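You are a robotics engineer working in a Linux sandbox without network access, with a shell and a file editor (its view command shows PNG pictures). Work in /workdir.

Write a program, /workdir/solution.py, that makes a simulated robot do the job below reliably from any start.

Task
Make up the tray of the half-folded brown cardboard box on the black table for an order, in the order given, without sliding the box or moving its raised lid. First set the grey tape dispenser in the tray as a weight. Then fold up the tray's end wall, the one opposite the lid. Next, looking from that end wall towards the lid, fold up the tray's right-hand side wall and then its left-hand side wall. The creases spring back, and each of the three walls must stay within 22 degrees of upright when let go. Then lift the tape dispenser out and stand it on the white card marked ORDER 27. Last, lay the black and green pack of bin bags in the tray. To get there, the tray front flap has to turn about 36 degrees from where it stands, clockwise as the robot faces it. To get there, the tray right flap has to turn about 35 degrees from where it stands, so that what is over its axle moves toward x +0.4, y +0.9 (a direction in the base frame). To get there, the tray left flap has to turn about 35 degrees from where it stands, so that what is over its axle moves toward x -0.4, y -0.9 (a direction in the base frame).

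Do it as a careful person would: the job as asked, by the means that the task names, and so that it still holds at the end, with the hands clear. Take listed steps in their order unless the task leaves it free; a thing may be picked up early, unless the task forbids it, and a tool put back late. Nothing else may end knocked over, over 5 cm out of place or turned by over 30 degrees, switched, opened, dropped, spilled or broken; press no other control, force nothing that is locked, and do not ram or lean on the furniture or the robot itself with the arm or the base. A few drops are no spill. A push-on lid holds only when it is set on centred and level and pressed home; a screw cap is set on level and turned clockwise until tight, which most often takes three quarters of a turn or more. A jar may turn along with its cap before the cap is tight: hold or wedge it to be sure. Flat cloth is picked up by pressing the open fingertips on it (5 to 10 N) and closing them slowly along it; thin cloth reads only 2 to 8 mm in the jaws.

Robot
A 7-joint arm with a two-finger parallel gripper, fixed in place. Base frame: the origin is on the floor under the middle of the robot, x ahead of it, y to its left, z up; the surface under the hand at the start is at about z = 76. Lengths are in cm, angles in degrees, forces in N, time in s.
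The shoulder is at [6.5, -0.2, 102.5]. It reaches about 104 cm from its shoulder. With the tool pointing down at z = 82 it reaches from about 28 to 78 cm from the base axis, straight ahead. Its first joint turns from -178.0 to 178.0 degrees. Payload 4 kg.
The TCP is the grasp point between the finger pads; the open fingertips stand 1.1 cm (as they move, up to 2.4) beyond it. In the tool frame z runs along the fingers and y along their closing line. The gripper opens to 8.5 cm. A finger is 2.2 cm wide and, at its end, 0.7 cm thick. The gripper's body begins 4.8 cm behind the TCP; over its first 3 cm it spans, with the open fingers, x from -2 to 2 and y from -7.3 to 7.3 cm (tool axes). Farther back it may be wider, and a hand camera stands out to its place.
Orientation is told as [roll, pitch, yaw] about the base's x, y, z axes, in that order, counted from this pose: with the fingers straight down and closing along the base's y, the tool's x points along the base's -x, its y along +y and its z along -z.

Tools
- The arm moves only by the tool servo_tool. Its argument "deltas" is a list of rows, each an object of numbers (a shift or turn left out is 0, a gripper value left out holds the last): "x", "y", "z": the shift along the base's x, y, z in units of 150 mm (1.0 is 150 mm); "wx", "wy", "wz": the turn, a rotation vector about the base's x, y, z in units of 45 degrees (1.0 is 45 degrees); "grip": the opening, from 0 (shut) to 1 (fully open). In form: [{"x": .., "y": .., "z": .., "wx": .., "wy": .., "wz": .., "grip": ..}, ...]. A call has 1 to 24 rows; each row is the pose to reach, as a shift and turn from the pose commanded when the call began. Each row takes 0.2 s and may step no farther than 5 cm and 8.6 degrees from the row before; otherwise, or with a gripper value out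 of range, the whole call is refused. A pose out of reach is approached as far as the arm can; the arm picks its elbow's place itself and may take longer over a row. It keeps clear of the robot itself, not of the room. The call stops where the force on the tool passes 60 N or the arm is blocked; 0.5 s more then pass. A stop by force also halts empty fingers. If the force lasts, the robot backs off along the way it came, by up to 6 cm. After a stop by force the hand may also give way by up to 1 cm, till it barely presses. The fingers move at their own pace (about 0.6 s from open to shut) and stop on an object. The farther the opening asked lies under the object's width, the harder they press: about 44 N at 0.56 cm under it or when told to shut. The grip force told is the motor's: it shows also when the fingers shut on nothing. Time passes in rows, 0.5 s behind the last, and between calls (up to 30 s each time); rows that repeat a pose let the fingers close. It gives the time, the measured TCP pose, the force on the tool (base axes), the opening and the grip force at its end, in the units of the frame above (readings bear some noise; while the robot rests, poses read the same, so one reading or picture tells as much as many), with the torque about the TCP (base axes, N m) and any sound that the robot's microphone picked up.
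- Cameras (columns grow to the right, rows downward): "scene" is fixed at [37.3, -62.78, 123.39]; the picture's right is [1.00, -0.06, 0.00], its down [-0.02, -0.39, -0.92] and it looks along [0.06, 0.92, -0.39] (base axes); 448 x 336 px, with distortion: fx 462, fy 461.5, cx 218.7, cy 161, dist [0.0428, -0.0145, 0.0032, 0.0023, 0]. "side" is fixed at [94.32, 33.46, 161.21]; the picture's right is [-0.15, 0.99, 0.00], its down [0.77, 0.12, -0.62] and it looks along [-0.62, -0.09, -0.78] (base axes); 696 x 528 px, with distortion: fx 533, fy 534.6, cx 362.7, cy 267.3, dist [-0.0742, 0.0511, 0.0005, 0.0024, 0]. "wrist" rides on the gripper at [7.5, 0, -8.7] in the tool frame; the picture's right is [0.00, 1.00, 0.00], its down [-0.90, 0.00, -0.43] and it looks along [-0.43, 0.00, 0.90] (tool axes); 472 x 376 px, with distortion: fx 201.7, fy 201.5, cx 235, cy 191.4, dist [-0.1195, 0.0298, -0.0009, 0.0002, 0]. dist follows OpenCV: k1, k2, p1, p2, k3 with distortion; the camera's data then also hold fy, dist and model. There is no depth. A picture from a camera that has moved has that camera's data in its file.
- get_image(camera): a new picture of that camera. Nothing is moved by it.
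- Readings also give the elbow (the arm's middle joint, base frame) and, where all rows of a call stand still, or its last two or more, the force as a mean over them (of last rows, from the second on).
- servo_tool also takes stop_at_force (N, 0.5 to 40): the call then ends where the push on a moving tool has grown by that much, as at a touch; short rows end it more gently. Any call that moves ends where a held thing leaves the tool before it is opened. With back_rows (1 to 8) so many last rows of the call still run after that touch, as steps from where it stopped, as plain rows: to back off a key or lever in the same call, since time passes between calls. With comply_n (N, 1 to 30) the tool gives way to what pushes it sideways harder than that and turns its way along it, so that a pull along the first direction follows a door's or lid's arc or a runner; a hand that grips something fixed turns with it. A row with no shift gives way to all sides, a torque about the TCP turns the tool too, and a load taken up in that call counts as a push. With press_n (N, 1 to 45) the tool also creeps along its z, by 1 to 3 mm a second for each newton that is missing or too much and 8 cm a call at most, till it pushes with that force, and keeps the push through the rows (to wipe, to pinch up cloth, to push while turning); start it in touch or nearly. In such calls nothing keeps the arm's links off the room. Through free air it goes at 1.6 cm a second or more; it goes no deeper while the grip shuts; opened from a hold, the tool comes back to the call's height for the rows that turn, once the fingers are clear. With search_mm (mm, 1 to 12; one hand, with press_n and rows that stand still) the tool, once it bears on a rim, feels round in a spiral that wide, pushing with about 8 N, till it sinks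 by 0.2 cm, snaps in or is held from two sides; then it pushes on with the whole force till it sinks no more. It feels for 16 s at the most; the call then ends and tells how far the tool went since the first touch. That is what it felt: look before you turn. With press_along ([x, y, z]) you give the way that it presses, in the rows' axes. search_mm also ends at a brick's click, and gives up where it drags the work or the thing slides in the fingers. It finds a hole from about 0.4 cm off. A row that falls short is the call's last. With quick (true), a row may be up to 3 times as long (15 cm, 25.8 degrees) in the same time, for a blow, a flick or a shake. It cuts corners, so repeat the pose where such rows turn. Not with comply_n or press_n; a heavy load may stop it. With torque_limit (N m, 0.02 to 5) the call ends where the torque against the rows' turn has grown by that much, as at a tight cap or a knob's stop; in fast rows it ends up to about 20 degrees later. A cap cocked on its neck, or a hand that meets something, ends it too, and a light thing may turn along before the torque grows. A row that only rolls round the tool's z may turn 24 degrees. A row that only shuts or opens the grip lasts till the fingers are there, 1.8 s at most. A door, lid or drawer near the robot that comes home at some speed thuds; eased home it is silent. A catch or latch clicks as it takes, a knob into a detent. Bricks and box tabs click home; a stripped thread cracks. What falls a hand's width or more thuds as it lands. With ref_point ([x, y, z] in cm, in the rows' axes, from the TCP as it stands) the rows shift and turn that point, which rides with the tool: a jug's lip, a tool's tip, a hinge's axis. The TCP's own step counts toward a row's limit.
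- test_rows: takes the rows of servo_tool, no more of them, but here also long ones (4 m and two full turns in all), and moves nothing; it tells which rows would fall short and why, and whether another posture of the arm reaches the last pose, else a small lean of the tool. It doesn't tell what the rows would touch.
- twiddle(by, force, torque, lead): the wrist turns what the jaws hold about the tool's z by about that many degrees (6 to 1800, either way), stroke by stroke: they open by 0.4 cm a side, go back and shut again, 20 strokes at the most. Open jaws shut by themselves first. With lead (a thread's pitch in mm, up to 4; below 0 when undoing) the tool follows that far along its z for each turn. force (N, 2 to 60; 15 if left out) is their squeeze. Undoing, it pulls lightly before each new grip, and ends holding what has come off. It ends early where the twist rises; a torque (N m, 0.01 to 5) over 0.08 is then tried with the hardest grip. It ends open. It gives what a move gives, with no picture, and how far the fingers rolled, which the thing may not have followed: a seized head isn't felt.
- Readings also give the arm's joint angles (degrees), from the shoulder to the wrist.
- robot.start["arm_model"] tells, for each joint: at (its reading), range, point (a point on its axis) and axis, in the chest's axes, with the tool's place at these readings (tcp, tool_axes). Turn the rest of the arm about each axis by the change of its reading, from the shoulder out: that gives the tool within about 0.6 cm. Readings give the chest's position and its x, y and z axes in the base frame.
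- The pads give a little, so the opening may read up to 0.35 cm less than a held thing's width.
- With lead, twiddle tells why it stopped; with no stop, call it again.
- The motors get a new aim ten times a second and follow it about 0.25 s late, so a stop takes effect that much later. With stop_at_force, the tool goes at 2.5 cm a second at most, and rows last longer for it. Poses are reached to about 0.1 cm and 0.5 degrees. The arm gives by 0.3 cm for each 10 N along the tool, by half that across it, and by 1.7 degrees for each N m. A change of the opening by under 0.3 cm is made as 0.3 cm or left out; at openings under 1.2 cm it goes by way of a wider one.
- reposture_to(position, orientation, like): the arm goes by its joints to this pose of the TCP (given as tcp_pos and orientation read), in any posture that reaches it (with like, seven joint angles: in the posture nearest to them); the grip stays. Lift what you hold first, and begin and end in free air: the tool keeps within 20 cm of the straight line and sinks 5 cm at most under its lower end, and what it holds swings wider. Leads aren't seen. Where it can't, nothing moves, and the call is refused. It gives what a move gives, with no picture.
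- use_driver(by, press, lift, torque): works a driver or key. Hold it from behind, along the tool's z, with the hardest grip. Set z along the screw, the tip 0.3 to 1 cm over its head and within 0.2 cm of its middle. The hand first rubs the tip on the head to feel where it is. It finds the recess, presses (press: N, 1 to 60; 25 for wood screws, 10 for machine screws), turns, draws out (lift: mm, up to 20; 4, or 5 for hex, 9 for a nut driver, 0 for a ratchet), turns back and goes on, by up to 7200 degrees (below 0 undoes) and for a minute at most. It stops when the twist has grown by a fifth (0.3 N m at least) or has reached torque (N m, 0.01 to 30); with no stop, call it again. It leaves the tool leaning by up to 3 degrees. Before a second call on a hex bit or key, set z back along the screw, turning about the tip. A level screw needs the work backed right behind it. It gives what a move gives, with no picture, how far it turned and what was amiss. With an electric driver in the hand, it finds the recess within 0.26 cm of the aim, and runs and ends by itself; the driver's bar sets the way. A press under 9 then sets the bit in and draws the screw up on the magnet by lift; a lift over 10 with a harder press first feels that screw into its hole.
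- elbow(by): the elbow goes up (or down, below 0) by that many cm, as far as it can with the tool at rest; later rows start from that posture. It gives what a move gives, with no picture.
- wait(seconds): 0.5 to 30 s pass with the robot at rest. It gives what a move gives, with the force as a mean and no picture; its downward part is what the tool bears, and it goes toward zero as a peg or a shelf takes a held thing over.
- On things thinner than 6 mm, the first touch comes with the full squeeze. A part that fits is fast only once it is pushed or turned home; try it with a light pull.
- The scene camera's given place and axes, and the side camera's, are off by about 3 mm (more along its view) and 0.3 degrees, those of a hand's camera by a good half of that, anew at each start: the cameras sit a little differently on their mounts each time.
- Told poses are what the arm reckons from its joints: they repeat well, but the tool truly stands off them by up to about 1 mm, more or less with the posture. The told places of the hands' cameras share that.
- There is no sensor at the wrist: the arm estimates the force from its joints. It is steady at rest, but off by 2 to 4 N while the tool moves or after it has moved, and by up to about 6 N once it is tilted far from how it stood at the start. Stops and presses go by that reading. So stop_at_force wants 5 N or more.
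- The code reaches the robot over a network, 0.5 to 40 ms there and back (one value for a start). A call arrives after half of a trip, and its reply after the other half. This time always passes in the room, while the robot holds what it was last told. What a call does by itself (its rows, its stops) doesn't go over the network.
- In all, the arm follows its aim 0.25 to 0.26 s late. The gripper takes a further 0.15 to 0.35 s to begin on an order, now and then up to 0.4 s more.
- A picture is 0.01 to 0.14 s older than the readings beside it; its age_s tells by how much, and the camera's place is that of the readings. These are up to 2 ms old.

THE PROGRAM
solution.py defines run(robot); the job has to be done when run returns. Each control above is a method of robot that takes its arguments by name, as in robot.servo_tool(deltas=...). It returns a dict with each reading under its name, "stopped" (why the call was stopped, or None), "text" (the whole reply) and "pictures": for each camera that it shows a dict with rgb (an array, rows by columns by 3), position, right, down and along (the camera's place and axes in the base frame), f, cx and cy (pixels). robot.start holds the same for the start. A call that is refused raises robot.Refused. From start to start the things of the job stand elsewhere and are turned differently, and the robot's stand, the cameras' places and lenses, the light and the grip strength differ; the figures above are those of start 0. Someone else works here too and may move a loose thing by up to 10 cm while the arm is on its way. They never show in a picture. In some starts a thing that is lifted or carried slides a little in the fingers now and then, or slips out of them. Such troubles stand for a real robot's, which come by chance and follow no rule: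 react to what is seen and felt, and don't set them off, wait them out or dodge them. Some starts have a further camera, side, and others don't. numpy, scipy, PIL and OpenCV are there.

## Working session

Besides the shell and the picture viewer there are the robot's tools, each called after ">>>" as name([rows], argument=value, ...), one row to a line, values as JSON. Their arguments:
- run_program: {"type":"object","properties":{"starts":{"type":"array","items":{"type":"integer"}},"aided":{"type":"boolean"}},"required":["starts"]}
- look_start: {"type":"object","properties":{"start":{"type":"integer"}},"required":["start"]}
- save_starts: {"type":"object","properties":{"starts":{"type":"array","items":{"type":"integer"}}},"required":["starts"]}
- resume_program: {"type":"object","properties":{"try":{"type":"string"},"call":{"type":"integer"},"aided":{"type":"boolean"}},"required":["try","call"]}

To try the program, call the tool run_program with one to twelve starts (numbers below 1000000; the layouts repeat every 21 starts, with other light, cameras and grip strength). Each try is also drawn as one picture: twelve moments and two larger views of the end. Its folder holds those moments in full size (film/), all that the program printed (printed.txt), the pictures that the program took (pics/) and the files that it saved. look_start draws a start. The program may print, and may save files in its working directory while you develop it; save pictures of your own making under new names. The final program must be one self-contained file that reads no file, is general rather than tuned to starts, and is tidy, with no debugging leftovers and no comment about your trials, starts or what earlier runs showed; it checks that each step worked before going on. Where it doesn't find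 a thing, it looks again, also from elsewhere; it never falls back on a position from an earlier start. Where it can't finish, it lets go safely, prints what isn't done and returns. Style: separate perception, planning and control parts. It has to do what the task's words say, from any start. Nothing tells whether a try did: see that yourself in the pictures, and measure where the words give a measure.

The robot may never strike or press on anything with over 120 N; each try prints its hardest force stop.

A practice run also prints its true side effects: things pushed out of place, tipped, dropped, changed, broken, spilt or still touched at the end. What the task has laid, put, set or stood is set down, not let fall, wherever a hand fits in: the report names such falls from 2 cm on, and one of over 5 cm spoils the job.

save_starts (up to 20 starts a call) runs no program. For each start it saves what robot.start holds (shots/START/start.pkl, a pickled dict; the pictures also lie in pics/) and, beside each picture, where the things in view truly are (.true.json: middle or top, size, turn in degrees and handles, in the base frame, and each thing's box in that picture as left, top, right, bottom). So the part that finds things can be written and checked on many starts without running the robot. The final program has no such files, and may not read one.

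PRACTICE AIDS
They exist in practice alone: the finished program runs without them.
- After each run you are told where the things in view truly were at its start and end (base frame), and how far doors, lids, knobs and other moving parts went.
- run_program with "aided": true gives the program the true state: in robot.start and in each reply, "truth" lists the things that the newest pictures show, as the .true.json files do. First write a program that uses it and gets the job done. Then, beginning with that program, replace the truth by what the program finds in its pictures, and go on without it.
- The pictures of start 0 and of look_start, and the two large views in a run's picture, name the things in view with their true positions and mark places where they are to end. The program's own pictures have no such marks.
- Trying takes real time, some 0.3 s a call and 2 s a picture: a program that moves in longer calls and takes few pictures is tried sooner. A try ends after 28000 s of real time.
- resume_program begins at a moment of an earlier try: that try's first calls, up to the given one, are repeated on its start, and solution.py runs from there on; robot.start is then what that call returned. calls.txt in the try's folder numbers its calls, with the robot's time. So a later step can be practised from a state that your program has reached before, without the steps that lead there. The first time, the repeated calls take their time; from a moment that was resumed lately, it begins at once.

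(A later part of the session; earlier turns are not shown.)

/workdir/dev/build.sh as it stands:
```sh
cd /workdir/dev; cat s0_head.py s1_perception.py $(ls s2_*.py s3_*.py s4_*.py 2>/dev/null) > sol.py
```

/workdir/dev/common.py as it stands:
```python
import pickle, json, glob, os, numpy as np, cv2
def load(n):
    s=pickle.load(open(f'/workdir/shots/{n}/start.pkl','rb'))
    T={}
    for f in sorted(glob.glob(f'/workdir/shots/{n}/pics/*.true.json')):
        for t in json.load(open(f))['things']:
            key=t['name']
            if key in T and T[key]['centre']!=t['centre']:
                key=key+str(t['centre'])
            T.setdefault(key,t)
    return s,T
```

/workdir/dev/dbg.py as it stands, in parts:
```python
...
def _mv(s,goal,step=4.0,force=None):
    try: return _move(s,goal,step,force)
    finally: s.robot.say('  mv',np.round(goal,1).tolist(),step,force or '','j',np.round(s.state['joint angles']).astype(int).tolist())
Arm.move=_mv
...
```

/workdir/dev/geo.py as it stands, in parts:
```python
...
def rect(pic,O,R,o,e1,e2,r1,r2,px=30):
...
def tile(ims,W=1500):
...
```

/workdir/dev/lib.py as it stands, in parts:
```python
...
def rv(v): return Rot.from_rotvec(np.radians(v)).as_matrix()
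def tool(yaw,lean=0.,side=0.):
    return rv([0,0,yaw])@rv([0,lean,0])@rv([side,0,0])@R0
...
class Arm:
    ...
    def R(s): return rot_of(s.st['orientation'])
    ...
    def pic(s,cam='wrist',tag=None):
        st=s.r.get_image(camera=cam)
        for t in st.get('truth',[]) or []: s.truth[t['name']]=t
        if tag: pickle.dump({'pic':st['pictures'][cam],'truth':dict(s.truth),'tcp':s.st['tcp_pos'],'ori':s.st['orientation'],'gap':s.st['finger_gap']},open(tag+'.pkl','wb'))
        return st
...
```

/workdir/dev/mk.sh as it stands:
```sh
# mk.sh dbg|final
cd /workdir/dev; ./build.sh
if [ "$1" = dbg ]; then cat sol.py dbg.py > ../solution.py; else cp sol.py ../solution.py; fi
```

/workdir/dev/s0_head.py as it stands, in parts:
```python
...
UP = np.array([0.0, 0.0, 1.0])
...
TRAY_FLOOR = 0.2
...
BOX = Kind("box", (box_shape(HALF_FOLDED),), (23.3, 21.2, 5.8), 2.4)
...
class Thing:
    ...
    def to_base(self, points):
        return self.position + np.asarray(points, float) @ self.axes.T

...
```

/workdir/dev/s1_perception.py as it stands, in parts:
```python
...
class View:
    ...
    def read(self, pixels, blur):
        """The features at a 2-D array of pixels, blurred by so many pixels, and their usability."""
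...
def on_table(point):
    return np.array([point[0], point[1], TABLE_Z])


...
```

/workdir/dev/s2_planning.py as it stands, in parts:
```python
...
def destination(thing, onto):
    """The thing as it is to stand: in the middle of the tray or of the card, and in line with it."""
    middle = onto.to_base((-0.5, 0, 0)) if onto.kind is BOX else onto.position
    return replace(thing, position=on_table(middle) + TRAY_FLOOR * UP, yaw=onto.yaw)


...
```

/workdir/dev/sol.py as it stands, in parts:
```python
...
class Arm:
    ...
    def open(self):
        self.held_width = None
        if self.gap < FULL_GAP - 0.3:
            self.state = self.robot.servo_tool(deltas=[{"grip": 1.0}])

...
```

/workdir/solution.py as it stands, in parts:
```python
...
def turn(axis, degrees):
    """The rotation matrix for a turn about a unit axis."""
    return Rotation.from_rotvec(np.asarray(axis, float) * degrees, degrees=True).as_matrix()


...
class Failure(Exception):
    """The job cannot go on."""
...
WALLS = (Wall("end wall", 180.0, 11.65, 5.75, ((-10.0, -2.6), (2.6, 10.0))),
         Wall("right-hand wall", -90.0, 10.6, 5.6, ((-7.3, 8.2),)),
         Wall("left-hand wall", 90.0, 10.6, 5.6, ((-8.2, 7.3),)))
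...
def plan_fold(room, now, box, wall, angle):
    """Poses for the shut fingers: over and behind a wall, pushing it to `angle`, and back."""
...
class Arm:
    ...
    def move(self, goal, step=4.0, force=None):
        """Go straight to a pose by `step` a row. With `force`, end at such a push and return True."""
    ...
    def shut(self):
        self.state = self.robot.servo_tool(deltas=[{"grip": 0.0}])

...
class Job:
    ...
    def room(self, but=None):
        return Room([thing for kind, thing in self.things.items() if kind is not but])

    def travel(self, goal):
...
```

```bash
cd /workdir/dev
python - <<'E'
from common import *
s,T=load(17)
b=np.array(T['half-folded box']['centre']); a=np.radians(-25); R=np.array([[np.cos(a),-np.sin(a)],[np.sin(a),np.cos(a)]])
for k,t in T.items():
    c=np.array(t['centre'])
    if np.hypot(*(c-b)[:2])<75 and c[2]>74 and not k.startswith('tray'): print(k[:30],t['centre'],t.get('size'),t.get('yaw'))
E
```

```text
tape dispenser [60.8, 2.9, 79.6] [15.0, 5.8, 7.2] 45.0
half-folded box [41.0, 26.9, 76.1] [23.3, 21.2, 0.2] -25.0
order card [17.0, 45.3, 76.1] [12.7, 7.6, 0.2] 45.0
roll of bin bags [19.1, 65.7, 78.6] [19.0, 5.0, 5.3] 45.0
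lid front flap [57.6, 19.1, 100.0] None None
lid left corner tab [61.5, 29.3, 100.7] None None
lid right corner tab [52.3, 9.6, 100.7] None None
lid left flap [61.4, 30.9, 88.5] None None
lid top flap [58.7, 18.6, 87.4] None None
lid right flap [51.1, 8.7, 88.5] None None
lid back flap [54.4, 20.6, 76.1] None None
lid right back tab [49.1, 9.1, 77.6] None None
```

```bash
cd /workdir/dev && python - <<'E'
from common import *
from geo import *
s,T=load(17); pic=s['pictures']['side']
im=rect(pic,np.array([0,0,76.]),np.eye(3),(0,0,0),(1,0,0),(0,1,0),(-15,90),(-20,100),px=7)
im2=cv2.resize(pic['rgb'][...,::-1],None,fx=1.1,fy=1.1)
cv2.imwrite('../view/a.png',tile([im,im2],1510))
E
sed -i 's/    middle = onto.to_base((-0.5, 0, 0)) if onto.kind is BOX else onto.position\n//' s2_planning.py; python - <<'E'
s=open('/workdir/dev/s2_planning.py').read()
s=s.replace('''    middle = onto.to_base((-0.5, 0, 0)) if onto.kind is BOX else onto.position
    return replace(thing, position=on_table(middle) + TRAY_FLOOR * UP, yaw=onto.yaw)''','''    return replace(thing, position=on_table(onto.position) + TRAY_FLOOR * UP, yaw=onto.yaw)''')
open('/workdir/dev/s2_planning.py','w').write(s)
E
./mk.sh dbg
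```

```text
(no output)
```

View /workdir/view/a.png

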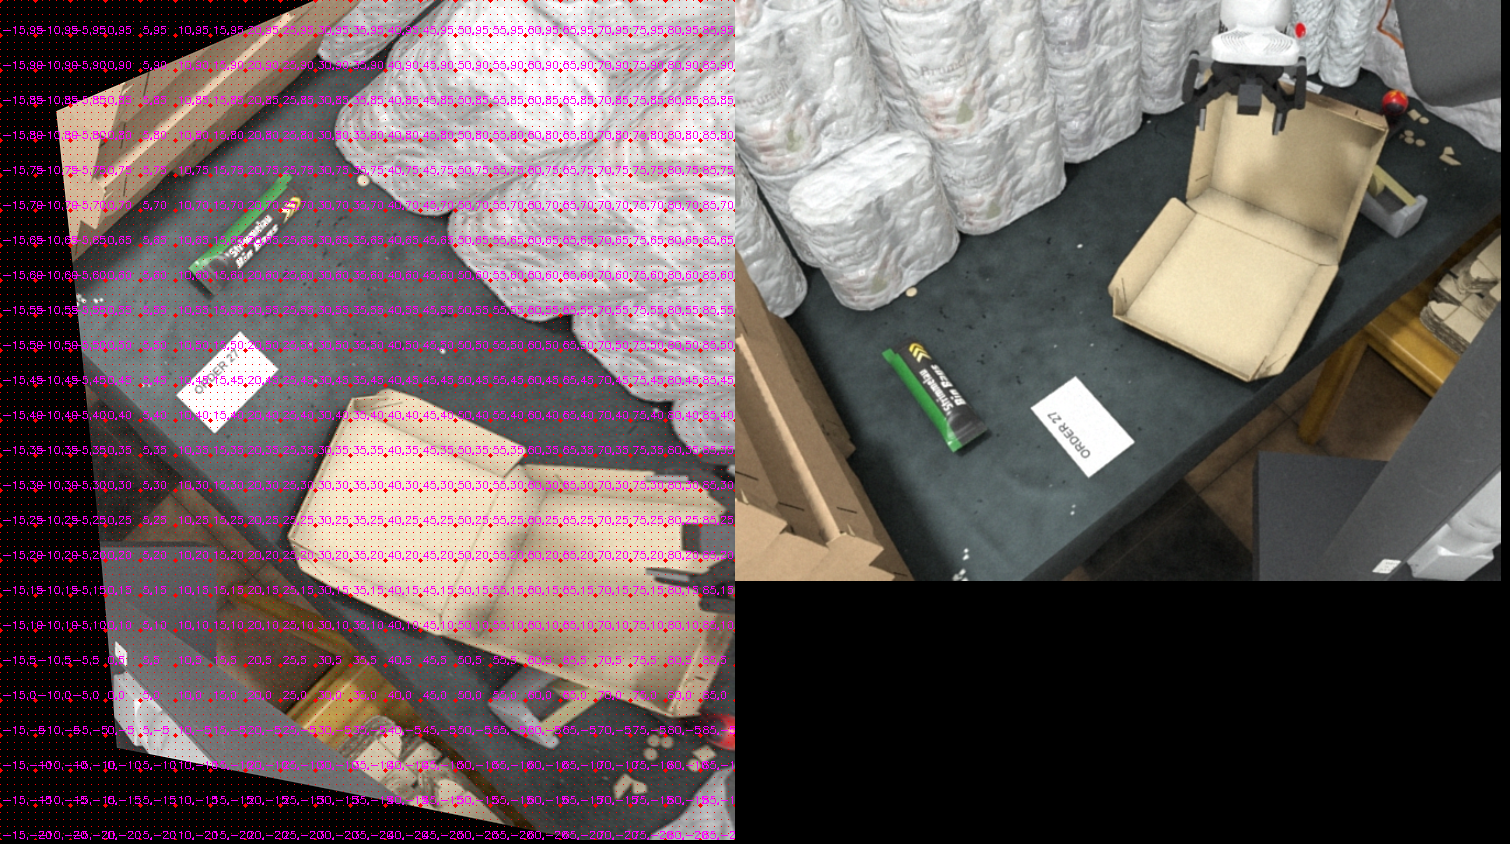

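>>> run_program(starts=[0,7,13], aided=true)

```text
start 0: the program ran to its end; ended at 200 s after 90 calls; force stops 0; side effects: box was pushed out of place; picture: runs/007_start0/film.png
truly, at the start (base frame, cm): tape dispenser middle [64.3, -0.7, 79.6], turned 45.0 degrees; half-folded box middle [44.5, 23.3, 76.1], turned -25.0 degrees; tray front flap middle [32.5, 29.0, 78.4], turned to 54.0 degrees (shut 90.0, open 0.0); tray right flap middle [38.9, 12.5, 78.4], turned to 55.0 degrees (shut 90.0, open 0.0); tray left flap middle [49.3, 34.6, 78.4], turned to 55.0 degrees (shut 90.0, open 0.0); order card middle [20.5, 41.7, 76.1], turned 45.0 degrees; roll of bin bags middle [22.7, 62.2, 78.6], turned 45.0 degrees; tray left corner tab middle [37.9, 38.6, 79.7], turned to 64.0 degrees (shut 90.0, open 0.0); tray right corner tab middle [28.8, 19.0, 79.8], turned to 81.0 degrees (shut 90.0, open 0.0); kitchen roll pack middle [59.7, 60.1, 106.0], turned -46.0 degrees; box lid middle [-5.2, 71.4, 106.5], turned to -0.0 degrees (shut 0.0, open 98.0); takeaway box middle [-5.5, 71.2, 104.6], turned -138.0 degrees; box lid middle [-5.4, 71.9, 100.1], turned to -0.0 degrees (shut 0.0, open 98.0); lid left corner tab middle [65.1, 25.8, 100.7], turned to 85.4 degrees (shut 85.0, open 0.0); takeaway box middle [-5.7, 71.7, 98.2], turned -139.0 degrees; kitchen roll pack middle [45.0, 74.0, 86.0], turned -40.0 degrees
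truly, at the end (base frame, cm): tape dispenser middle [48.8, 31.3, 79.8], turned -28.0 degrees; half-folded box middle [49.1, 31.4, 76.1], turned -29.0 degrees; tray front flap middle [39.2, 36.8, 78.9], turned to 97.2 degrees (shut 90.0, open 0.0); tray right flap middle [43.2, 21.6, 78.7], turned to 73.3 degrees (shut 90.0, open 0.0); tray left flap middle [54.6, 42.3, 78.3], turned to 53.6 degrees (shut 90.0, open 0.0); order card middle [20.5, 41.7, 76.1], turned 45.0 degrees; roll of bin bags middle [22.7, 62.2, 78.6], turned 45.0 degrees; lid right corner tab middle [59.2, 13.3, 100.7], turned to 85.4 degrees (shut 85.0, open 0.0); lid front flap middle [65.2, 22.5, 100.0], turned to 74.0 degrees (shut 74.0, open 0.0); lid left corner tab middle [69.8, 32.4, 100.7], turned to 85.4 degrees (shut 85.0, open 0.0); lid right flap middle [57.9, 12.5, 88.5], turned to 73.0 degrees (shut 73.0, open 0.0); tray right corner tab middle [35.6, 26.8, 79.3], turned to 83.2 degrees (shut 90.0, open 0.0); lid top flap middle [66.2, 21.9, 87.4], turned to 82.0 degrees (shut 82.0, open 0.0); lid left flap middle [69.8, 34.0, 88.5], turned to 73.0 degrees (shut 73.0, open 0.0); tray left corner tab middle [45.8, 45.7, 79.3], turned to 65.8 degrees (shut 90.0, open 0.0); kitchen roll pack middle [59.7, 60.1, 106.0], turned -46.0 degrees
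truly, parts that move: tray front flap turns from 90 (shut) to 0 (open) degrees: 54 at the start, 53.9 to 115.8 on the way, 97.2 at the end; tray right flap turns from 90 (shut) to 0 (open) degrees: 55 at the start, 54.9 to 91.2 on the way, 73.3 at the end; tray left flap turns from 90 (shut) to 0 (open) degrees: 55 at the start, 53.1 to 55 on the way, 53.6 at the end; tray left corner tab turns from 90 (shut) to 0 (open) degrees: 64 at the start, 64 to 73.2 on the way, 65.8 at the end; tray right corner tab turns from 90 (shut) to 0 (open) degrees: 81 at the start, 81 to 90.7 on the way, 83.2 at the end; box lid turns from 0 (shut) to 98 (open) degrees: -0 at the start, -0 to -0 on the way, -0 at the end; box lid turns from 0 (shut) to 98 (open) degrees: -0 at the start, -0 to -0 on the way, -0 at the end; lid left corner tab turns from 85 (shut) to 0 (open) degrees: 85.4 at the start, 85.4 to 85.4 on the way, 85.4 at the end
Stopped, because the right-hand wall does not stay upright.
Not done: fold up the right-hand wall; fold up the left-hand wall; see that all three walls stay up; stand the tape dispenser on the order card; lay the pack of bin bags in the tray.

start 7: the program ran to its end; ended at 202 s after 89 calls; force stops 0; side effects: box was pushed out of place; picture: runs/007_start7/film.png
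truly, at the start (base frame, cm): tape dispenser middle [82.0, 2.9, 79.6], turned 45.0 degrees; half-folded box middle [62.2, 26.9, 76.1], turned -25.0 degrees; tray front flap middle [50.2, 32.5, 78.4], turned to 54.0 degrees (shut 90.0, open 0.0); tray right flap middle [56.6, 16.1, 78.4], turned to 55.0 degrees (shut 90.0, open 0.0); tray left flap middle [66.9, 38.2, 78.4], turned to 55.0 degrees (shut 90.0, open 0.0); order card middle [38.2, 45.3, 76.1], turned 45.0 degrees; roll of bin bags middle [40.4, 65.7, 78.6], turned 45.0 degrees; tray right corner tab middle [46.5, 22.6, 79.8], turned to 81.0 degrees (shut 90.0, open 0.0); lid right corner tab middle [73.5, 9.6, 100.7], turned to 85.4 degrees (shut 85.0, open 0.0); lid front flap middle [78.9, 19.1, 100.0], turned to 74.0 degrees (shut 74.0, open 0.0); tray left corner tab middle [55.5, 42.2, 79.7], turned to 64.0 degrees (shut 90.0, open 0.0); lid right flap middle [72.3, 8.7, 88.5], turned to 73.0 degrees (shut 73.0, open 0.0); lid left corner tab middle [82.7, 29.4, 100.7], turned to 85.4 degrees (shut 85.0, open 0.0); lid top flap middle [79.9, 18.6, 87.4], turned to 82.0 degrees (shut 82.0, open 0.0); lid left flap middle [82.6, 30.9, 88.5], turned to 73.0 degrees (shut 73.0, open 0.0); lid right back tab middle [70.3, 9.1, 77.6], turned to 87.7 degrees (shut 88.0, open 0.0)
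truly, at the end (base frame, cm): tape dispenser middle [66.1, 34.6, 79.8], turned -28.0 degrees; half-folded box middle [66.6, 34.7, 76.1], turned -29.0 degrees; tray front flap middle [56.6, 40.2, 78.9], turned to 95.3 degrees (shut 90.0, open 0.0); tray right flap middle [60.7, 25.0, 78.7], turned to 73.3 degrees (shut 90.0, open 0.0); tray left flap middle [72.1, 45.7, 78.3], turned to 53.4 degrees (shut 90.0, open 0.0); order card middle [38.2, 45.3, 76.1], turned 45.0 degrees; roll of bin bags middle [40.4, 65.7, 78.6], turned 45.0 degrees; tray right corner tab middle [53.0, 30.3, 79.4], turned to 83.2 degrees (shut 90.0, open 0.0); lid right corner tab middle [76.7, 16.7, 100.7], turned to 85.4 degrees (shut 85.0, open 0.0); lid right flap middle [75.4, 15.8, 88.5], turned to 73.0 degrees (shut 73.0, open 0.0); lid front flap middle [82.7, 25.8, 100.0], turned to 74.0 degrees (shut 74.0, open 0.0)
truly, parts that move: tray front flap turns from 90 (shut) to 0 (open) degrees: 54 at the start, 53.9 to 113.9 on the way, 95.3 at the end; tray right flap turns from 90 (shut) to 0 (open) degrees: 55 at the start, 54.9 to 91.2 on the way, 73.3 at the end; tray left flap turns from 90 (shut) to 0 (open) degrees: 55 at the start, 52.9 to 55 on the way, 53.4 at the end; tray right corner tab turns from 90 (shut) to 0 (open) degrees: 81 at the start, 81 to 90.6 on the way, 83.2 at the end; lid right corner tab turns from 85 (shut) to 0 (open) degrees: 85.4 at the start, 85.4 to 85.4 on the way, 85.4 at the end; lid front flap turns from 74 (shut) to 0 (open) degrees: 74 at the start, 74 to 74 on the way, 74 at the end; tray left corner tab turns from 90 (shut) to 0 (open) degrees: 64 at the start, 64 to 71 on the way, 65.8 at the end; lid right flap turns from 73 (shut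) to 0 (open) degrees: 73 at the start, 73 to 73 on the way, 73 at the end
Stopped, because the right-hand wall does not stay upright.
Not done: fold up the right-hand wall; fold up the left-hand wall; see that all three walls stay up; stand the tape dispenser on the order card; lay the pack of bin bags in the tray.

start 13: the program ran to its end; ended at 202 s after 90 calls; force stops 0; side effects: box was pushed out of place; picture: runs/007_start13/film.png
truly, at the start (base frame, cm): tape dispenser middle [67.9, -4.2, 79.6], turned 45.0 degrees; half-folded box middle [48.1, 19.8, 76.1], turned -25.0 degrees; tray front flap middle [36.0, 25.4, 78.4], turned to 54.0 degrees (shut 90.0, open 0.0); tray right flap middle [42.5, 9.0, 78.4], turned to 55.0 degrees (shut 90.0, open 0.0); tray left flap middle [52.8, 31.1, 78.4], turned to 55.0 degrees (shut 90.0, open 0.0); order card middle [24.0, 38.2, 76.1], turned 45.0 degrees; roll of bin bags middle [26.2, 58.6, 78.6], turned 45.0 degrees; tray left corner tab middle [41.4, 35.1, 79.7], turned to 64.0 degrees (shut 90.0, open 0.0); box lid middle [-1.7, 67.9, 106.5], turned to -0.0 degrees (shut 0.0, open 98.0); takeaway box middle [-1.9, 67.6, 104.6], turned -138.0 degrees; box lid middle [-1.8, 68.4, 100.1], turned to -0.0 degrees (shut 0.0, open 98.0); takeaway box middle [-2.2, 68.1, 98.2], turned -139.0 degrees; tray right corner tab middle [32.4, 15.5, 79.8], turned to 81.0 degrees (shut 90.0, open 0.0); takeaway box middle [-3.8, 69.2, 111.1], turned -139.0 degrees; box lid middle [-2.6, 69.0, 93.6], turned to -0.0 degrees (shut 0.0, open 98.0); box lid middle [-3.5, 69.4, 112.9], turned to -0.0 degrees (shut 0.0, open 98.0)
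truly, at the end (base frame, cm): tape dispenser middle [52.4, 28.0, 79.8], turned -28.0 degrees; half-folded box middle [52.7, 28.0, 76.1], turned -28.0 degrees; tray front flap middle [42.7, 33.3, 78.9], turned to 97.3 degrees (shut 90.0, open 0.0); tray right flap middle [46.9, 18.2, 78.7], turned to 73.4 degrees (shut 90.0, open 0.0); tray left flap middle [57.9, 39.1, 78.3], turned to 53.1 degrees (shut 90.0, open 0.0); order card middle [24.0, 38.2, 76.1], turned 45.0 degrees; roll of bin bags middle [26.2, 58.6, 78.6], turned 45.0 degrees; lid right corner tab middle [63.1, 10.2, 100.7], turned to 85.4 degrees (shut 85.0, open 0.0); lid front flap middle [68.9, 19.5, 100.0], turned to 74.0 degrees (shut 74.0, open 0.0); lid right flap middle [61.8, 9.3, 88.5], turned to 73.0 degrees (shut 73.0, open 0.0); tray right corner tab middle [39.2, 23.2, 79.3], turned to 83.2 degrees (shut 90.0, open 0.0); lid left corner tab middle [73.3, 29.5, 100.7], turned to 85.4 degrees (shut 85.0, open 0.0); lid top flap middle [70.0, 18.9, 87.4], turned to 82.0 degrees (shut 82.0, open 0.0); tray left corner tab middle [49.1, 42.3, 79.3], turned to 65.8 degrees (shut 90.0, open 0.0); lid left flap middle [73.2, 31.1, 88.5], turned to 73.0 degrees (shut 73.0, open 0.0); kitchen roll pack middle [63.2, 56.6, 106.0], turned -46.0 degrees
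truly, parts that move: tray front flap turns from 90 (shut) to 0 (open) degrees: 54 at the start, 53.9 to 116 on the way, 97.3 at the end; tray right flap turns from 90 (shut) to 0 (open) degrees: 55 at the start, 54.9 to 91.2 on the way, 73.4 at the end; tray left flap turns from 90 (shut) to 0 (open) degrees: 55 at the start, 52.2 to 55 on the way, 53.1 at the end; tray left corner tab turns from 90 (shut) to 0 (open) degrees: 64 at the start, 64 to 72.9 on the way, 65.8 at the end; box lid turns from 0 (shut) to 98 (open) degrees: -0 at the start, -0 to -0 on the way, -0 at the end; box lid turns from 0 (shut) to 98 (open) degrees: -0 at the start, -0 to -0 on the way, -0 at the end; tray right corner tab turns from 90 (shut) to 0 (open) degrees: 81 at the start, 81 to 90.6 on the way, 83.2 at the end; box lid turns from 0 (shut) to 98 (open) degrees: -0 at the start, -0 to -0 on the way, -0 at the end
Stopped, because the right-hand wall does not stay upright.
Not done: fold up the right-hand wall; fold up the left-hand wall; see that all three walls stay up; stand the tape dispenser on the order card; lay the pack of bin bags in the tray.
```

```bash
cd /workdir/runs/007_start0 && cut -c1-170 log.txt | head -90
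```

```text
[  1.2 #1]   mv [23.5, 39.5, 114.0, 0.1, 0.0] 4.0  j [64, 16, -2, 70, 1, 94, 114]
[  8.3 #3]   mv [27.0, 36.4, 114.0, -120.0, 20.0] 4.0  j [62, 0, 3, 93, 0, 68, 0]
[ 11.0 #5]   mv [44.1, 17.7, 114.0, -155.0, 20.0] 4.0  j [44, -1, 19, 94, 0, 67, 0]
[ 12.9 #7]   mv [47.4, -7.3, 114.0, -190.0, 20.0] 4.0  j [24, -1, 34, 93, 0, 68, 0]
[ 12.9 #8] p03 box 0.56 err -0.5 0.4 -0 h 38 1.4s
[ 12.9 #8] p03 box 0.54 err -0.1 0.2 -0 h 38 1.2s
[ 12.9 #8] p03 box 0.56 err 0.2 -0.0 0 h 38 1.1s
[ 12.9 #8] p03 order car 0.82 err 0.0 0.4 0 h 38 0.5s
[ 12.9 #8] p03 order car 0.87 err 0.3 0.3 0 h 38 0.4s
[ 12.9 #8] p03 order car 0.68 err 30.8 -72.4 3 h 38 0.5s
[ 12.9 #8] p03 tape disp 0.51 err -15.4 61.3 -152 h 38 2.2s
[ 12.9 #8] p03 tape disp 0.46 err -15.0 48.6 -56 h 38 2.2s
[ 12.9 #8] p03 tape disp 0.81 err 0.1 -0.0 0 h 38 2.3s
[ 12.9 #8] p03 pack of b 0.56 err 1.0 0.1 -1 h 38 3.3s
[ 12.9 #8] p03 pack of b 0.58 err 0.5 0.2 1 h 38 3.2s
[ 12.9 #8] p03 pack of b 0.33 err -2.6 -99.2 68 h 38 3.2s
[ 39.3 #9]   mv [43.6, 23.7, 97.8, -25.0, 0.0] 4.0  j [35, 22, 5, 92, -3, 66, 125]
[ 39.3 #10] p04 box 0.59 err -0.2 -0.0 -0 h 22 1.4s
[ 43.8 #11]   mv [54.0, 18.3, 106.6, -52.6, 0.2] 4.0  j [28, 28, 14, 66, -7, 87, 112]
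[ 45.9 #12]   mv [66.8, 7.6, 104.3, -107.5, 0.1] 4.0  j [15, 47, 26, 38, -19, 98, 73]
[ 47.2 #13]   mv [69.2, 2.2, 93.2, -135.0, 0.0] 4.0  j [13, 51, 31, 51, -24, 83, 55]
[ 47.2 #14] p05 tape disp 0.66 err 0.1 0.1 -180 h 17 0.6s
[ 53.9 #15]   mv [67.1, 2.3, 85.2, -135.0, 0.0] 0.5 8.0 j [15, 52, 29, 65, -24, 68, 58]
[ 53.9 #16] p06 tape disp 0.74 err 0.1 0.1 0 h 9 0.4s
[ 56.5 #17]   mv [67.1, 2.3, 85.2, -135.0, 0.0] 0.5 8.0 j [15, 53, 29, 64, -24, 69, 57]
[ 60.0 #18]   mv [64.3, -0.5, 79.0, -135.0, 0.0] 0.5 8.0 j [14, 54, 28, 76, -27, 57, 64]
[ 60.0 #19] p07 tape disp 0.80 err -0.0 0.1 -1 h 3 0.6s
[ 64.3 #21] INHAND tape d [0.2 0.  0.5] tilt 1 gap 5.81 at [67.1 -2.2 88.5]
[ 64.3 #21]   mv [67.3, -2.0, 88.0, -135.0, 0.0] 1.5  j [11, 51, 29, 62, -23, 73, 61]
[ 69.6 #23]   mv [47.8, -9.3, 88.1, -169.5, -0.1] 4.0  j [15, 31, 41, 105, -26, 53, 48]
[ 71.1 #24]   mv [36.4, 3.3, 88.2, -204.2, 0.0] 4.0  j [53, 21, 59, 127, -25, 45, -1]
[ 73.6 #25]   mv [44.4, 23.3, 88.2, -204.2, 0.0] 4.0  j [64, 37, 52, 101, -34, 59, -24]
[ 73.6 #26] p08 box 0.65 err -0.0 0.2 -0 h 12 1.8s
[ 79.8 #27] stop stopped in row 20: the force on the tool changed by as much as was ask [44.39, 23.26, 79.27] F [0.3, -0.5, -6.4]
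[ 79.8 #27]   mv [44.4, 23.3, 78.2, -204.2, 0.0] 0.5 6.0 j [60, 45, 45, 106, -43, 47, -17]
[ 80.8 #28] stop stopped in row 3: the force on the tool changed by as much as was aske [44.39, 23.29, 79.27] F [0.5, -0.1, -6.6]
[ 80.8 #28]   mv [44.4, 23.3, 78.2, -204.2, 0.0] 0.5 6.0 j [60, 45, 45, 106, -43, 47, -17]
[ 84.2 #30]   mv [44.4, 23.3, 85.4, -204.2, 0.0] 1.5  j [63, 39, 49, 103, -36, 55, -22]
[ 85.5 #31]   mv [44.4, 23.3, 93.4, -204.2, 0.0] 2.5  j [66, 33, 54, 97, -29, 66, -28]
[ 91.3 #33]   mv [43.5, 24.0, 97.2, -25.1, 0.0] 4.0  j [40, 22, 10, 93, -4, 65, 126]
[ 91.3 #34] p09 tape disp 0.73 err -0.2 -0.0 0 h 21 1.0s
[ 91.3 #34] p09 box 0.56 err -0.2 -0.2 0 h 21 1.4s
[ 96.7 #35]   mv [28.4, 30.7, 90.0, -115.0, 0.0] 4.0  j [75, 21, 28, 113, -13, 49, 25]
[101.9 #37]   mv [28.4, 30.7, 82.0, -115.0, 0.0] 0.5 8.0 j [71, 30, 23, 118, -20, 35, 31]
[103.8 #38]   mv [34.0, 28.1, 82.0, -115.0, 0.0] 1.0  j [61, 31, 23, 114, -19, 38, 39]
[105.1 #39]   mv [28.4, 30.7, 82.0, -115.0, 0.0] 2.0  j [70, 31, 23, 118, -21, 35, 32]
[106.2 #40]   mv [28.4, 30.7, 90.0, -115.0, 0.0] 4.0  j [74, 21, 27, 112, -13, 49, 25]
[110.4 #42]   mv [43.3, 23.8, 97.1, -25.0, 0.0] 4.0  j [40, 22, 12, 94, -5, 65, 128]
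[110.4 #43] p10 box 0.57 err -0.3 -0.1 -0 h 21 1.3s
[110.4 #43] WALL 0 69.0 (69.0, 55.0, 55.0) [66.8, 54.9, 54.7]
[114.9 #44]   mv [28.4, 30.9, 90.0, -115.3, 0.0] 4.0  j [74, 22, 27, 112, -13, 50, 24]
[120.8 #46]   mv [28.4, 30.9, 82.0, -115.3, 0.0] 0.5 8.0 j [71, 31, 23, 117, -20, 36, 31]
[122.9 #47]   mv [34.8, 27.9, 82.0, -115.3, 0.0] 1.0  j [60, 32, 22, 114, -19, 37, 39]
[124.2 #48]   mv [28.4, 30.9, 82.0, -115.3, 0.0] 2.0  j [71, 31, 24, 117, -20, 36, 31]
[125.2 #49]   mv [28.4, 30.9, 90.0, -115.3, 0.0] 4.0  j [75, 21, 28, 113, -13, 49, 24]
[129.8 #51]   mv [43.2, 23.9, 97.4, -25.3, 0.0] 4.0  j [42, 22, 12, 93, -5, 65, 127]
[129.8 #52] p11 box 0.54 err -0.3 -0.1 -0 h 21 1.4s
[129.8 #52] WALL 0 95.5 (95.5, 55.0, 55.0) [98.4, 54.9, 53.1]
[132.8 #53]   mv [37.2, 8.5, 90.0, -25.3, 0.0] 4.0  j [26, 14, 13, 122, -4, 44, 145]
[138.2 #55]   mv [37.2, 8.5, 82.0, -25.3, 0.0] 0.5 8.0 j [24, 25, 11, 127, -10, 29, 150]
[140.1 #56] MOVED half-f [44.5 23.3 76.1] -> [45.3 24.8 76.1] -25.0 0 tcp [39.88, 14.26, 82.02]
[140.1 #56] MOVED tape d [44.2 23.3 79.8] -> [44.9 24.7 79.8] -24.0 0 tcp [39.88, 14.26, 82.02]
[140.1 #56]   mv [40.0, 14.4, 82.0, -25.3, 0.0] 1.0  j [33, 28, 13, 120, -11, 33, 142]
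[141.4 #57]   mv [37.2, 8.5, 82.0, -25.3, 0.0] 2.0  j [23, 25, 11, 128, -10, 28, 150]
[142.3 #58]   mv [37.2, 8.5, 90.0, -25.3, 0.0] 4.0  j [28, 14, 15, 122, -5, 45, 146]
[145.4 #60]   mv [43.2, 23.9, 97.4, -25.3, 0.0] 4.0  j [42, 22, 12, 93, -5, 66, 126]
[145.4 #61] p12 box 0.59 err -0.3 -0.1 -1 h 21 1.1s
[145.4 #61] WALL 1 71.0 (95.0, 71.0, 55.0) [97.7, 73.3, 53.5]
[148.2 #62]   mv [37.9, 10.0, 90.0, -25.5, 0.0] 4.0  j [27, 15, 13, 120, -5, 45, 143]
[153.6 #64]   mv [37.9, 10.0, 82.0, -25.5, 0.0] 0.5 8.0 j [25, 26, 11, 126, -10, 30, 148]
[155.7 #65] MOVED half-f [45.3 24.8 76.1] -> [46.5 27.1 76.1] -26.0 0 tcp [41.08, 16.58, 81.99]
[155.7 #65] MOVED tape d [44.9 24.7 79.8] -> [46.1 27.  79.8] -25.0 0 tcp [41.08, 16.58, 81.99]
[155.7 #65]   mv [41.1, 16.6, 82.0, -25.5, 0.0] 1.0  j [35, 30, 13, 116, -10, 36, 140]
[157.0 #66]   mv [37.9, 10.0, 82.0, -25.5, 0.0] 2.0  j [25, 26, 11, 126, -10, 29, 147]
[157.9 #67]   mv [37.9, 10.0, 90.0, -25.5, 0.0] 4.0  j [30, 15, 15, 120, -6, 45, 143]
[160.7 #69]   mv [43.9, 25.4, 97.2, -25.5, 0.0] 4.0  j [42, 24, 12, 91, -5, 66, 126]
[160.7 #70] p13 box 0.60 err -0.3 -0.1 0 h 21 1.3s
[160.7 #70] WALL 1 71.5 (95.0, 71.5, 55.0) [97.5, 73.4, 53.5]
[163.4 #71]   mv [36.8, 13.3, 90.0, -25.7, 0.0] 4.0  j [33, 15, 12, 120, -5, 45, 137]
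[168.8 #73]   mv [36.8, 13.3, 82.0, -25.7, 0.0] 0.5 8.0 j [31, 26, 10, 125, -9, 30, 140]
[170.9 #74] MOVED half-f [46.5 27.1 76.1] -> [47.7 29.2 76.1] -27.0 0 tcp [39.92, 19.92, 82.03]
[170.9 #74] MOVED tape d [46.1 27.  79.8] -> [47.4 29.2 79.8] -26.0 0 tcp [39.92, 19.92, 82.03]
[170.9 #74]   mv [40.0, 20.0, 82.0, -25.7, 0.0] 1.0  j [39, 31, 12, 114, -10, 36, 134]
[172.2 #75]   mv [36.8, 13.3, 82.0, -25.7, 0.0] 2.0  j [30, 26, 9, 126, -9, 29, 141]
[173.1 #76]   mv [36.8, 13.3, 90.0, -25.7, 0.0] 4.0  j [34, 15, 14, 120, -5, 45, 137]
[176.7 #78]   mv [45.1, 27.6, 97.2, -25.7, 0.0] 4.0  j [43, 27, 12, 86, -6, 68, 124]
[176.7 #79] p14 box 0.59 err -0.2 -0.1 -0 h 21 1.2s
[176.7 #79] WALL 1 71.5 (95.0, 71.5, 55.0) [97.3, 73.3, 53.5]
[180.0 #80]   mv [37.7, 15.7, 90.0, -27.5, 0.0] 4.0  j [37, 17, 14, 116, -6, 47, 132]
[186.3 #82]   mv [37.7, 15.7, 82.0, -27.5, 0.0] 0.5 8.0 j [33, 27, 10, 122, -9, 31, 136]
```

```bash
cd /workdir/dev && python - <<'E'
s=open('dbg.py').read()
s=s.replace("""'j',np.round(s.state['joint angles']).astype(int).tolist())""","""*(['flaps',[s.robot.truth.get('tray %s'%w,{}).get('now') for w in ('front flap','right flap','left flap','right corner tab','left corner tab')],'at',((np.array(s.state['tcp_pos'])-s.robot.truth['half-folded box']['centre'])@turn(UP,s.robot.truth['half-folded box']['yaw'])).round(1),s.state['wrist_force']] if s.gap<1 else ['j',np.round(s.state['joint angles']).astype(int).tolist()]))""")
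open('dbg.py','w').write(s)
E
./mk.sh dbg; cat >> ../solution.py <<'E'
def _push(self,index,angle):
    over, behind, pushed = plan_fold(self.room(), self.arm.pose, self.things[BOX], WALLS[index], angle)
    self.travel(over); self.arm.shut(); self.arm.move(behind,2)
    for f in (.4,.55,.7,.8,.9,1.0,.9,.8,.6,0): self.arm.move(behind+f*(pushed-behind),1)
    self.arm.move(over); raise Failure('test')
Job.push_wall=_push
E
cat /workdir/runs/007_start0/calls.txt | sed -n 33,42p | cut -c1-200
```

```text
33 91.3 s servo_tool
34 91.3 s get_image
35 96.7 s servo_tool
36 98.2 s servo_tool
37 101.9 s servo_tool
38 103.8 s servo_tool
39 105.1 s servo_tool
40 106.2 s servo_tool
41 107.5 s servo_tool
42 110.4 s servo_tool
```

>>> run_program(starts=[0], aided=true)

```text
start 0: the program ran to its end; ended at 138 s after 62 calls; force stops 1, the hardest at 62 N; side effects: none; picture: runs/008_start0/film.png
truly, at the start (base frame, cm): tape dispenser middle [64.3, -0.7, 79.6], turned 45.0 degrees; half-folded box middle [44.5, 23.3, 76.1], turned -25.0 degrees; tray front flap middle [32.5, 29.0, 78.4], turned to 54.0 degrees (shut 90.0, open 0.0); tray right flap middle [38.9, 12.5, 78.4], turned to 55.0 degrees (shut 90.0, open 0.0); tray left flap middle [49.3, 34.6, 78.4], turned to 55.0 degrees (shut 90.0, open 0.0); order card middle [20.5, 41.7, 76.1], turned 45.0 degrees; roll of bin bags middle [22.7, 62.2, 78.6], turned 45.0 degrees; tray left corner tab middle [37.9, 38.6, 79.7], turned to 64.0 degrees (shut 90.0, open 0.0); tray right corner tab middle [28.8, 19.0, 79.8], turned to 81.0 degrees (shut 90.0, open 0.0); kitchen roll pack middle [59.7, 60.1, 106.0], turned -46.0 degrees; box lid middle [-5.2, 71.4, 106.5], turned to -0.0 degrees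 (shut 0.0, open 98.0); takeaway box middle [-5.5, 71.2, 104.6], turned -138.0 degrees; box lid middle [-5.4, 71.9, 100.1], turned to -0.0 degrees (shut 0.0, open 98.0); lid left corner tab middle [65.1, 25.8, 100.7], turned to 85.4 degrees (shut 85.0, open 0.0); takeaway box middle [-5.7, 71.7, 98.2], turned -139.0 degrees; kitchen roll pack middle [45.0, 74.0, 86.0], turned -40.0 degrees
truly, at the end (base frame, cm): tape dispenser middle [45.2, 25.0, 79.8], turned -26.0 degrees; half-folded box middle [45.4, 25.0, 76.1], turned -26.0 degrees; tray front flap middle [35.2, 29.9, 78.9], turned to 96.3 degrees (shut 90.0, open 0.0); tray right flap middle [40.0, 14.9, 78.7], turned to 73.4 degrees (shut 90.0, open 0.0); tray left flap middle [50.3, 36.2, 78.3], turned to 53.2 degrees (shut 90.0, open 0.0); order card middle [20.5, 41.7, 76.1], turned 45.0 degrees; roll of bin bags middle [22.7, 62.2, 78.6], turned 45.0 degrees; lid right corner tab middle [56.5, 7.6, 100.7], turned to 85.4 degrees (shut 85.0, open 0.0); lid front flap middle [61.9, 17.0, 100.0], turned to 74.0 degrees (shut 74.0, open 0.0); lid right flap middle [55.2, 6.6, 88.5], turned to 73.0 degrees (shut 73.0, open 0.0); lid left corner tab middle [65.9, 27.2, 100.7], turned to 85.4 degrees (shut 85.0, open 0.0); lid top flap middle [63.0, 16.5, 87.4], turned to 82.0 degrees (shut 82.0, open 0.0); lid left flap middle [65.9, 28.8, 88.5], turned to 73.0 degrees (shut 73.0, open 0.0); lid right back tab middle [53.3, 7.1, 77.6], turned to 87.7 degrees (shut 88.0, open 0.0); tray right corner tab middle [32.1, 19.7, 79.3], turned to 83.2 degrees (shut 90.0, open 0.0); lid back flap middle [58.7, 18.6, 76.1], turned to 0.0 degrees (shut 98.0, open 0.0)
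truly, parts that move: tray front flap turns from 90 (shut) to 0 (open) degrees: 54 at the start, 53.9 to 96.7 on the way, 96.3 at the end; tray right flap turns from 90 (shut) to 0 (open) degrees: 55 at the start, 54.9 to 91.2 on the way, 73.4 at the end; tray left flap turns from 90 (shut) to 0 (open) degrees: 55 at the start, 52.8 to 55 on the way, 53.2 at the end; tray left corner tab turns from 90 (shut) to 0 (open) degrees: 64 at the start, 64 to 66.2 on the way, 65.9 at the end; tray right corner tab turns from 90 (shut) to 0 (open) degrees: 81 at the start, 81 to 90.5 on the way, 83.2 at the end; box lid turns from 0 (shut) to 98 (open) degrees: -0 at the start, -0 to -0 on the way, -0 at the end; box lid turns from 0 (shut) to 98 (open) degrees: -0 at the start, -0 to -0 on the way, -0 at the end; lid left corner tab turns from 85 (shut) to 0 (open) degrees: 85.4 at the start, 85.4 to 85.4 on the way, 85.4 at the end
Trying again: the arm was stopped: stopped in row 1: the force on the tool passed its limit at 62 N (the readings are from after the stop); the commanded pose is now the measured one.
Stopped, because test.
Not done: fold up the right-hand wall; fold up the left-hand wall; see that all three walls stay up; stand the tape dispenser on the order card; lay the pack of bin bags in the tray.
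```

```bash
cd /workdir/runs/008_start0 && grep flaps log.txt | cut -c1-190
```

```text
[101.7 #37]   mv [28.5, 30.8, 82.0, -115.2, 0.0] 2  flaps [53.9, 54.9, 54.9, 81.0, 64.0] at [-17.7   0.    5.9] [-0.5, -0.2, 0.3]
[102.8 #38]   mv [30.7, 29.8, 82.0, -115.2, 0.0] 1  flaps [57.2, 54.9, 54.9, 81.0, 64.0] at [-15.5  -0.    6.1] [-2.7, 1.0, 3.3]
[103.7 #39]   mv [31.5, 29.4, 82.0, -115.2, 0.0] 1  flaps [66.9, 54.9, 54.9, 81.0, 64.0] at [-14.7  -0.    6.5] [-10.1, 1.1, 18.6]
[104.6 #40]   mv [32.4, 29.0, 82.0, -115.2, 0.0] 1  flaps [84.4, 54.9, 54.9, 81.0, 64.0] at [-13.2   0.    6.8] [-8.2, -6.7, 36.1]
[121.1 #48]   mv [37.3, 8.5, 82.0, -25.2, 0.0] 2  flaps [96.7, 54.9, 52.8, 81.0, 66.2] at [ -0.3 -16.6   5.9] [1.8, 0.5, -0.9]
[122.2 #49]   mv [38.4, 10.9, 82.0, -25.2, 0.0] 1  flaps [96.7, 69.2, 52.9, 81.0, 66.2] at [ -0.3 -13.9   6. ] [-1.4, -1.2, -0.1]
[122.9 #50]   mv [38.8, 11.7, 82.0, -25.2, 0.0] 1  flaps [96.7, 78.1, 52.9, 81.0, 66.1] at [ -0.4 -13.1   5.9] [-0.4, -1.4, 0.1]
[123.8 #51]   mv [39.2, 12.6, 82.0, -25.2, 0.0] 1  flaps [96.4, 89.2, 52.9, 87.9, 66.1] at [ -0.3 -12.    5.9] [0.8, -1.4, -0.4]
[124.5 #52]   mv [39.5, 13.2, 82.0, -25.2, 0.0] 1  flaps [96.4, 91.2, 53.1, 90.4, 66.0] at [ -0.3 -11.8   6. ] [-2.5, -4.4, -1.0]
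[125.3 #53]   mv [39.8, 13.8, 82.0, -25.2, 0.0] 1  flaps [96.4, 91.2, 53.2, 90.5, 66.0] at [ -0.4 -11.8   6. ] [-1.9, -5.3, 1.3]
[126.0 #54]   mv [40.0, 14.4, 82.0, -25.2, 0.0] 1  flaps [96.4, 91.2, 53.2, 90.4, 66.0] at [ -0.2 -11.8   5.8] [-2.1, -4.4, 1.5]
[126.7 #55]   mv [39.8, 13.8, 82.0, -25.2, 0.0] 1  flaps [96.4, 85.8, 53.2, 85.4, 65.9] at [ -0.1 -12.4   5.9] [0.2, 1.7, -2.1]
[127.4 #56]   mv [39.5, 13.2, 82.0, -25.2, 0.0] 1  flaps [96.3, 76.5, 53.2, 83.3, 65.9] at [ -0.2 -13.3   5.8] [0.6, 0.7, -1.4]
[128.3 #57]   mv [38.9, 12.0, 82.0, -25.2, 0.0] 1  flaps [96.3, 73.4, 53.2, 83.2, 65.9] at [ -0.1 -14.4   5.9] [0.3, 0.6, -0.9]
[129.6 #58]   mv [37.3, 8.5, 82.0, -25.2, 0.0] 1  flaps [96.3, 73.4, 53.2, 83.2, 65.9] at [ -0.  -18.4   5.9] [0.3, 0.4, -1.2]
[130.7 #59]   mv [37.3, 8.5, 90.0, -25.2, 0.0] 4.0  flaps [96.3, 73.4, 53.2, 83.2, 65.9] at [ -0.1 -18.4  13.9] [0.5, -0.5, -1.4]
```

```bash
cd /workdir/dev
cat > e5.py <<'E'
def run(robot):
    a=Arm(robot); T=a.truth; a.pic(); t=T['half-folded box']; O=np.array([t['centre'][0],t['centre'][1],76.]); by=t['yaw']
    def fl(): return [T['tray %s'%w]['now'] for w in ('front flap','right flap','left flap','right corner tab','left corner tab')]
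    for (bear,cr),(side,ang,err,al,lean) in zip(((180,11.65),(-90,10.6),(90,10.6)),P):
        n=rv([0,0,by+bear])@[1,0,0]; m=rv([0,0,by+bear])@[0,1,0]
        yaw=by+(0 if (bear==180)==(side=='x') else -90); R=tool(yaw,lean); half=1.1 if side=='x' else 0.55
        def at(out,h): return O+n*(cr+out+half+err)+m*al+[0,0,h]-2.4*R[:,2]
        H=3.8; fin=H/np.tan(np.radians(ang+17.5))
        a.move(at(5,12),R,grip=0); a.move(at(5,1.4))
        F=[]
        for o,h in ((3.4,2.36),(2.6,2.84),(1.8,3.32),(1.0,H),(0,H),(fin,H)):
            a.move(at(o,h),step=1); F.append([round(x) for x in a.st['wrist_force']]+[fl()[[180,-90,90].index(bear)]])
        a.move(at(5,H),step=2); a.move(at(5,12)); a.move(O+[0,0,20],tool(by)); a.pic()
        print(side,ang,err,F,'->',fl(),T['half-folded box']['centre'])
E
cat > x.sh <<'E'
cd /workdir/dev; (cat lib.py; echo "P=$1"; cat e5.py) > ../solution.py
E
chmod +x x.sh; ./x.sh "[('y',80,0,0,0),('y',90,0,0,0),('y',90,0,0,0)]"
```

```text
(no output)
```

>>> resume_program(try="runs/008_start0", call=34, aided=true)

```text
start 0: the program ran to its end; ended at 130 s after 37 calls; force stops 0; side effects: none; picture: runs/009_start0/film.png
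truly, at the start (base frame, cm): tape dispenser middle [64.3, -0.7, 79.6], turned 45.0 degrees; half-folded box middle [44.5, 23.3, 76.1], turned -25.0 degrees; tray front flap middle [32.5, 29.0, 78.4], turned to 54.0 degrees (shut 90.0, open 0.0); tray right flap middle [38.9, 12.5, 78.4], turned to 55.0 degrees (shut 90.0, open 0.0); tray left flap middle [49.3, 34.6, 78.4], turned to 55.0 degrees (shut 90.0, open 0.0); order card middle [20.5, 41.7, 76.1], turned 45.0 degrees; roll of bin bags middle [22.7, 62.2, 78.6], turned 45.0 degrees; tray left corner tab middle [37.9, 38.6, 79.7], turned to 64.0 degrees (shut 90.0, open 0.0); tray right corner tab middle [28.8, 19.0, 79.8], turned to 81.0 degrees (shut 90.0, open 0.0); kitchen roll pack middle [59.7, 60.1, 106.0], turned -46.0 degrees; box lid middle [-5.2, 71.4, 106.5], turned to -0.0 degrees (shut 0.0, open 98.0); takeaway box middle [-5.5, 71.2, 104.6], turned -138.0 degrees; box lid middle [-5.4, 71.9, 100.1], turned to -0.0 degrees (shut 0.0, open 98.0); lid left corner tab middle [65.1, 25.8, 100.7], turned to 85.4 degrees (shut 85.0, open 0.0); takeaway box middle [-5.7, 71.7, 98.2], turned -139.0 degrees; kitchen roll pack middle [45.0, 74.0, 86.0], turned -40.0 degrees
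truly, at the end (base frame, cm): tape dispenser middle [44.4, 23.4, 79.8], turned -25.0 degrees; half-folded box middle [44.5, 23.3, 76.1], turned -25.0 degrees; tray front flap middle [33.7, 28.4, 78.9], turned to 82.8 degrees (shut 90.0, open 0.0); tray right flap middle [39.7, 14.2, 78.9], turned to 94.8 degrees (shut 90.0, open 0.0); tray left flap middle [48.4, 32.8, 78.8], turned to 98.0 degrees (shut 90.0, open 0.0); order card middle [20.5, 41.7, 76.1], turned 45.0 degrees; roll of bin bags middle [22.7, 62.2, 78.6], turned 45.0 degrees; lid front flap middle [61.2, 15.6, 100.0], turned to 74.0 degrees (shut 74.0, open 0.0); lid right corner tab middle [55.9, 6.0, 100.7], turned to 85.4 degrees (shut 85.0, open 0.0); lid left corner tab middle [65.1, 25.8, 100.7], turned to 85.4 degrees (shut 85.0, open 0.0); lid top flap middle [62.3, 15.1, 87.4], turned to 82.0 degrees (shut 82.0, open 0.0); tray right corner tab middle [30.7, 19.6, 79.7], turned to 134.0 degrees (shut 90.0, open 0.0); tray left corner tab middle [38.4, 36.3, 79.6], turned to 137.8 degrees (shut 90.0, open 0.0); lid right flap middle [54.6, 5.1, 88.5], turned to 73.0 degrees (shut 73.0, open 0.0); lid left flap middle [65.0, 27.3, 88.5], turned to 73.0 degrees (shut 73.0, open 0.0); lid back flap middle [57.9, 17.1, 76.1], turned to 0.0 degrees (shut 98.0, open 0.0)
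truly, parts that move: tray front flap turns from 90 (shut) to 0 (open) degrees: 54 at the start, 53.9 to 104.9 on the way, 82.8 at the end; tray right flap turns from 90 (shut) to 0 (open) degrees: 55 at the start, 54.9 to 112.7 on the way, 94.8 at the end; tray left flap turns from 90 (shut) to 0 (open) degrees: 55 at the start, 54.9 to 115.4 on the way, 98 at the end; tray left corner tab turns from 90 (shut) to 0 (open) degrees: 64 at the start, 64 to 155 on the way, 137.8 at the end; tray right corner tab turns from 90 (shut) to 0 (open) degrees: 81 at the start, 81 to 152.1 on the way, 134 at the end; box lid turns from 0 (shut) to 98 (open) degrees: -0 at the start, -0 to -0 on the way, -0 at the end; box lid turns from 0 (shut) to 98 (open) degrees: -0 at the start, -0 to -0 on the way, -0 at the end; lid left corner tab turns from 85 (shut) to 0 (open) degrees: 85.4 at the start, 85.4 to 85.4 on the way, 85.4 at the end
y 80 0 [[-2, -1, 0, 60.3], [-2, 1, -1, 68.8], [-3, -1, -1, 78.9], [-1, 0, -2, 87.2], [-1, 0, 1, 99.7], [-3, 0, 0, 104.9]] -> [87.5, 54.9, 54.9, 81.0, 64.1] [44.6, 23.3, 76.1]
y 90 0 [[-1, -3, 1, 61.9], [0, -1, 0, 70.7], [-1, -2, -1, 78.8], [-1, -1, -1, 87.2], [0, -4, -1, 97.7], [0, -4, 0, 112.7]] -> [82.8, 95.1, 54.9, 134.3, 64.1] [44.6, 23.3, 76.1]
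y 90 0 [[0, 1, 0, 64.6], [0, 0, 0, 72.1], [0, 1, -2, 81.2], [-1, 0, -2, 88.9], [0, 2, 0, 99.5], [1, 0, 0, 115.4]] -> [82.8, 94.8, 98.0, 134.0, 137.8] [44.5, 23.3, 76.1]
```

```bash
cd /workdir/dev && sed -i "s/else 0.55/else 1.05/" e5.py && ./x.sh "[('y',84,0.5,0,0),('y',88,0.5,0,0),('y',88,-0.5,0,-22)]"
```

```text
(no output)
```

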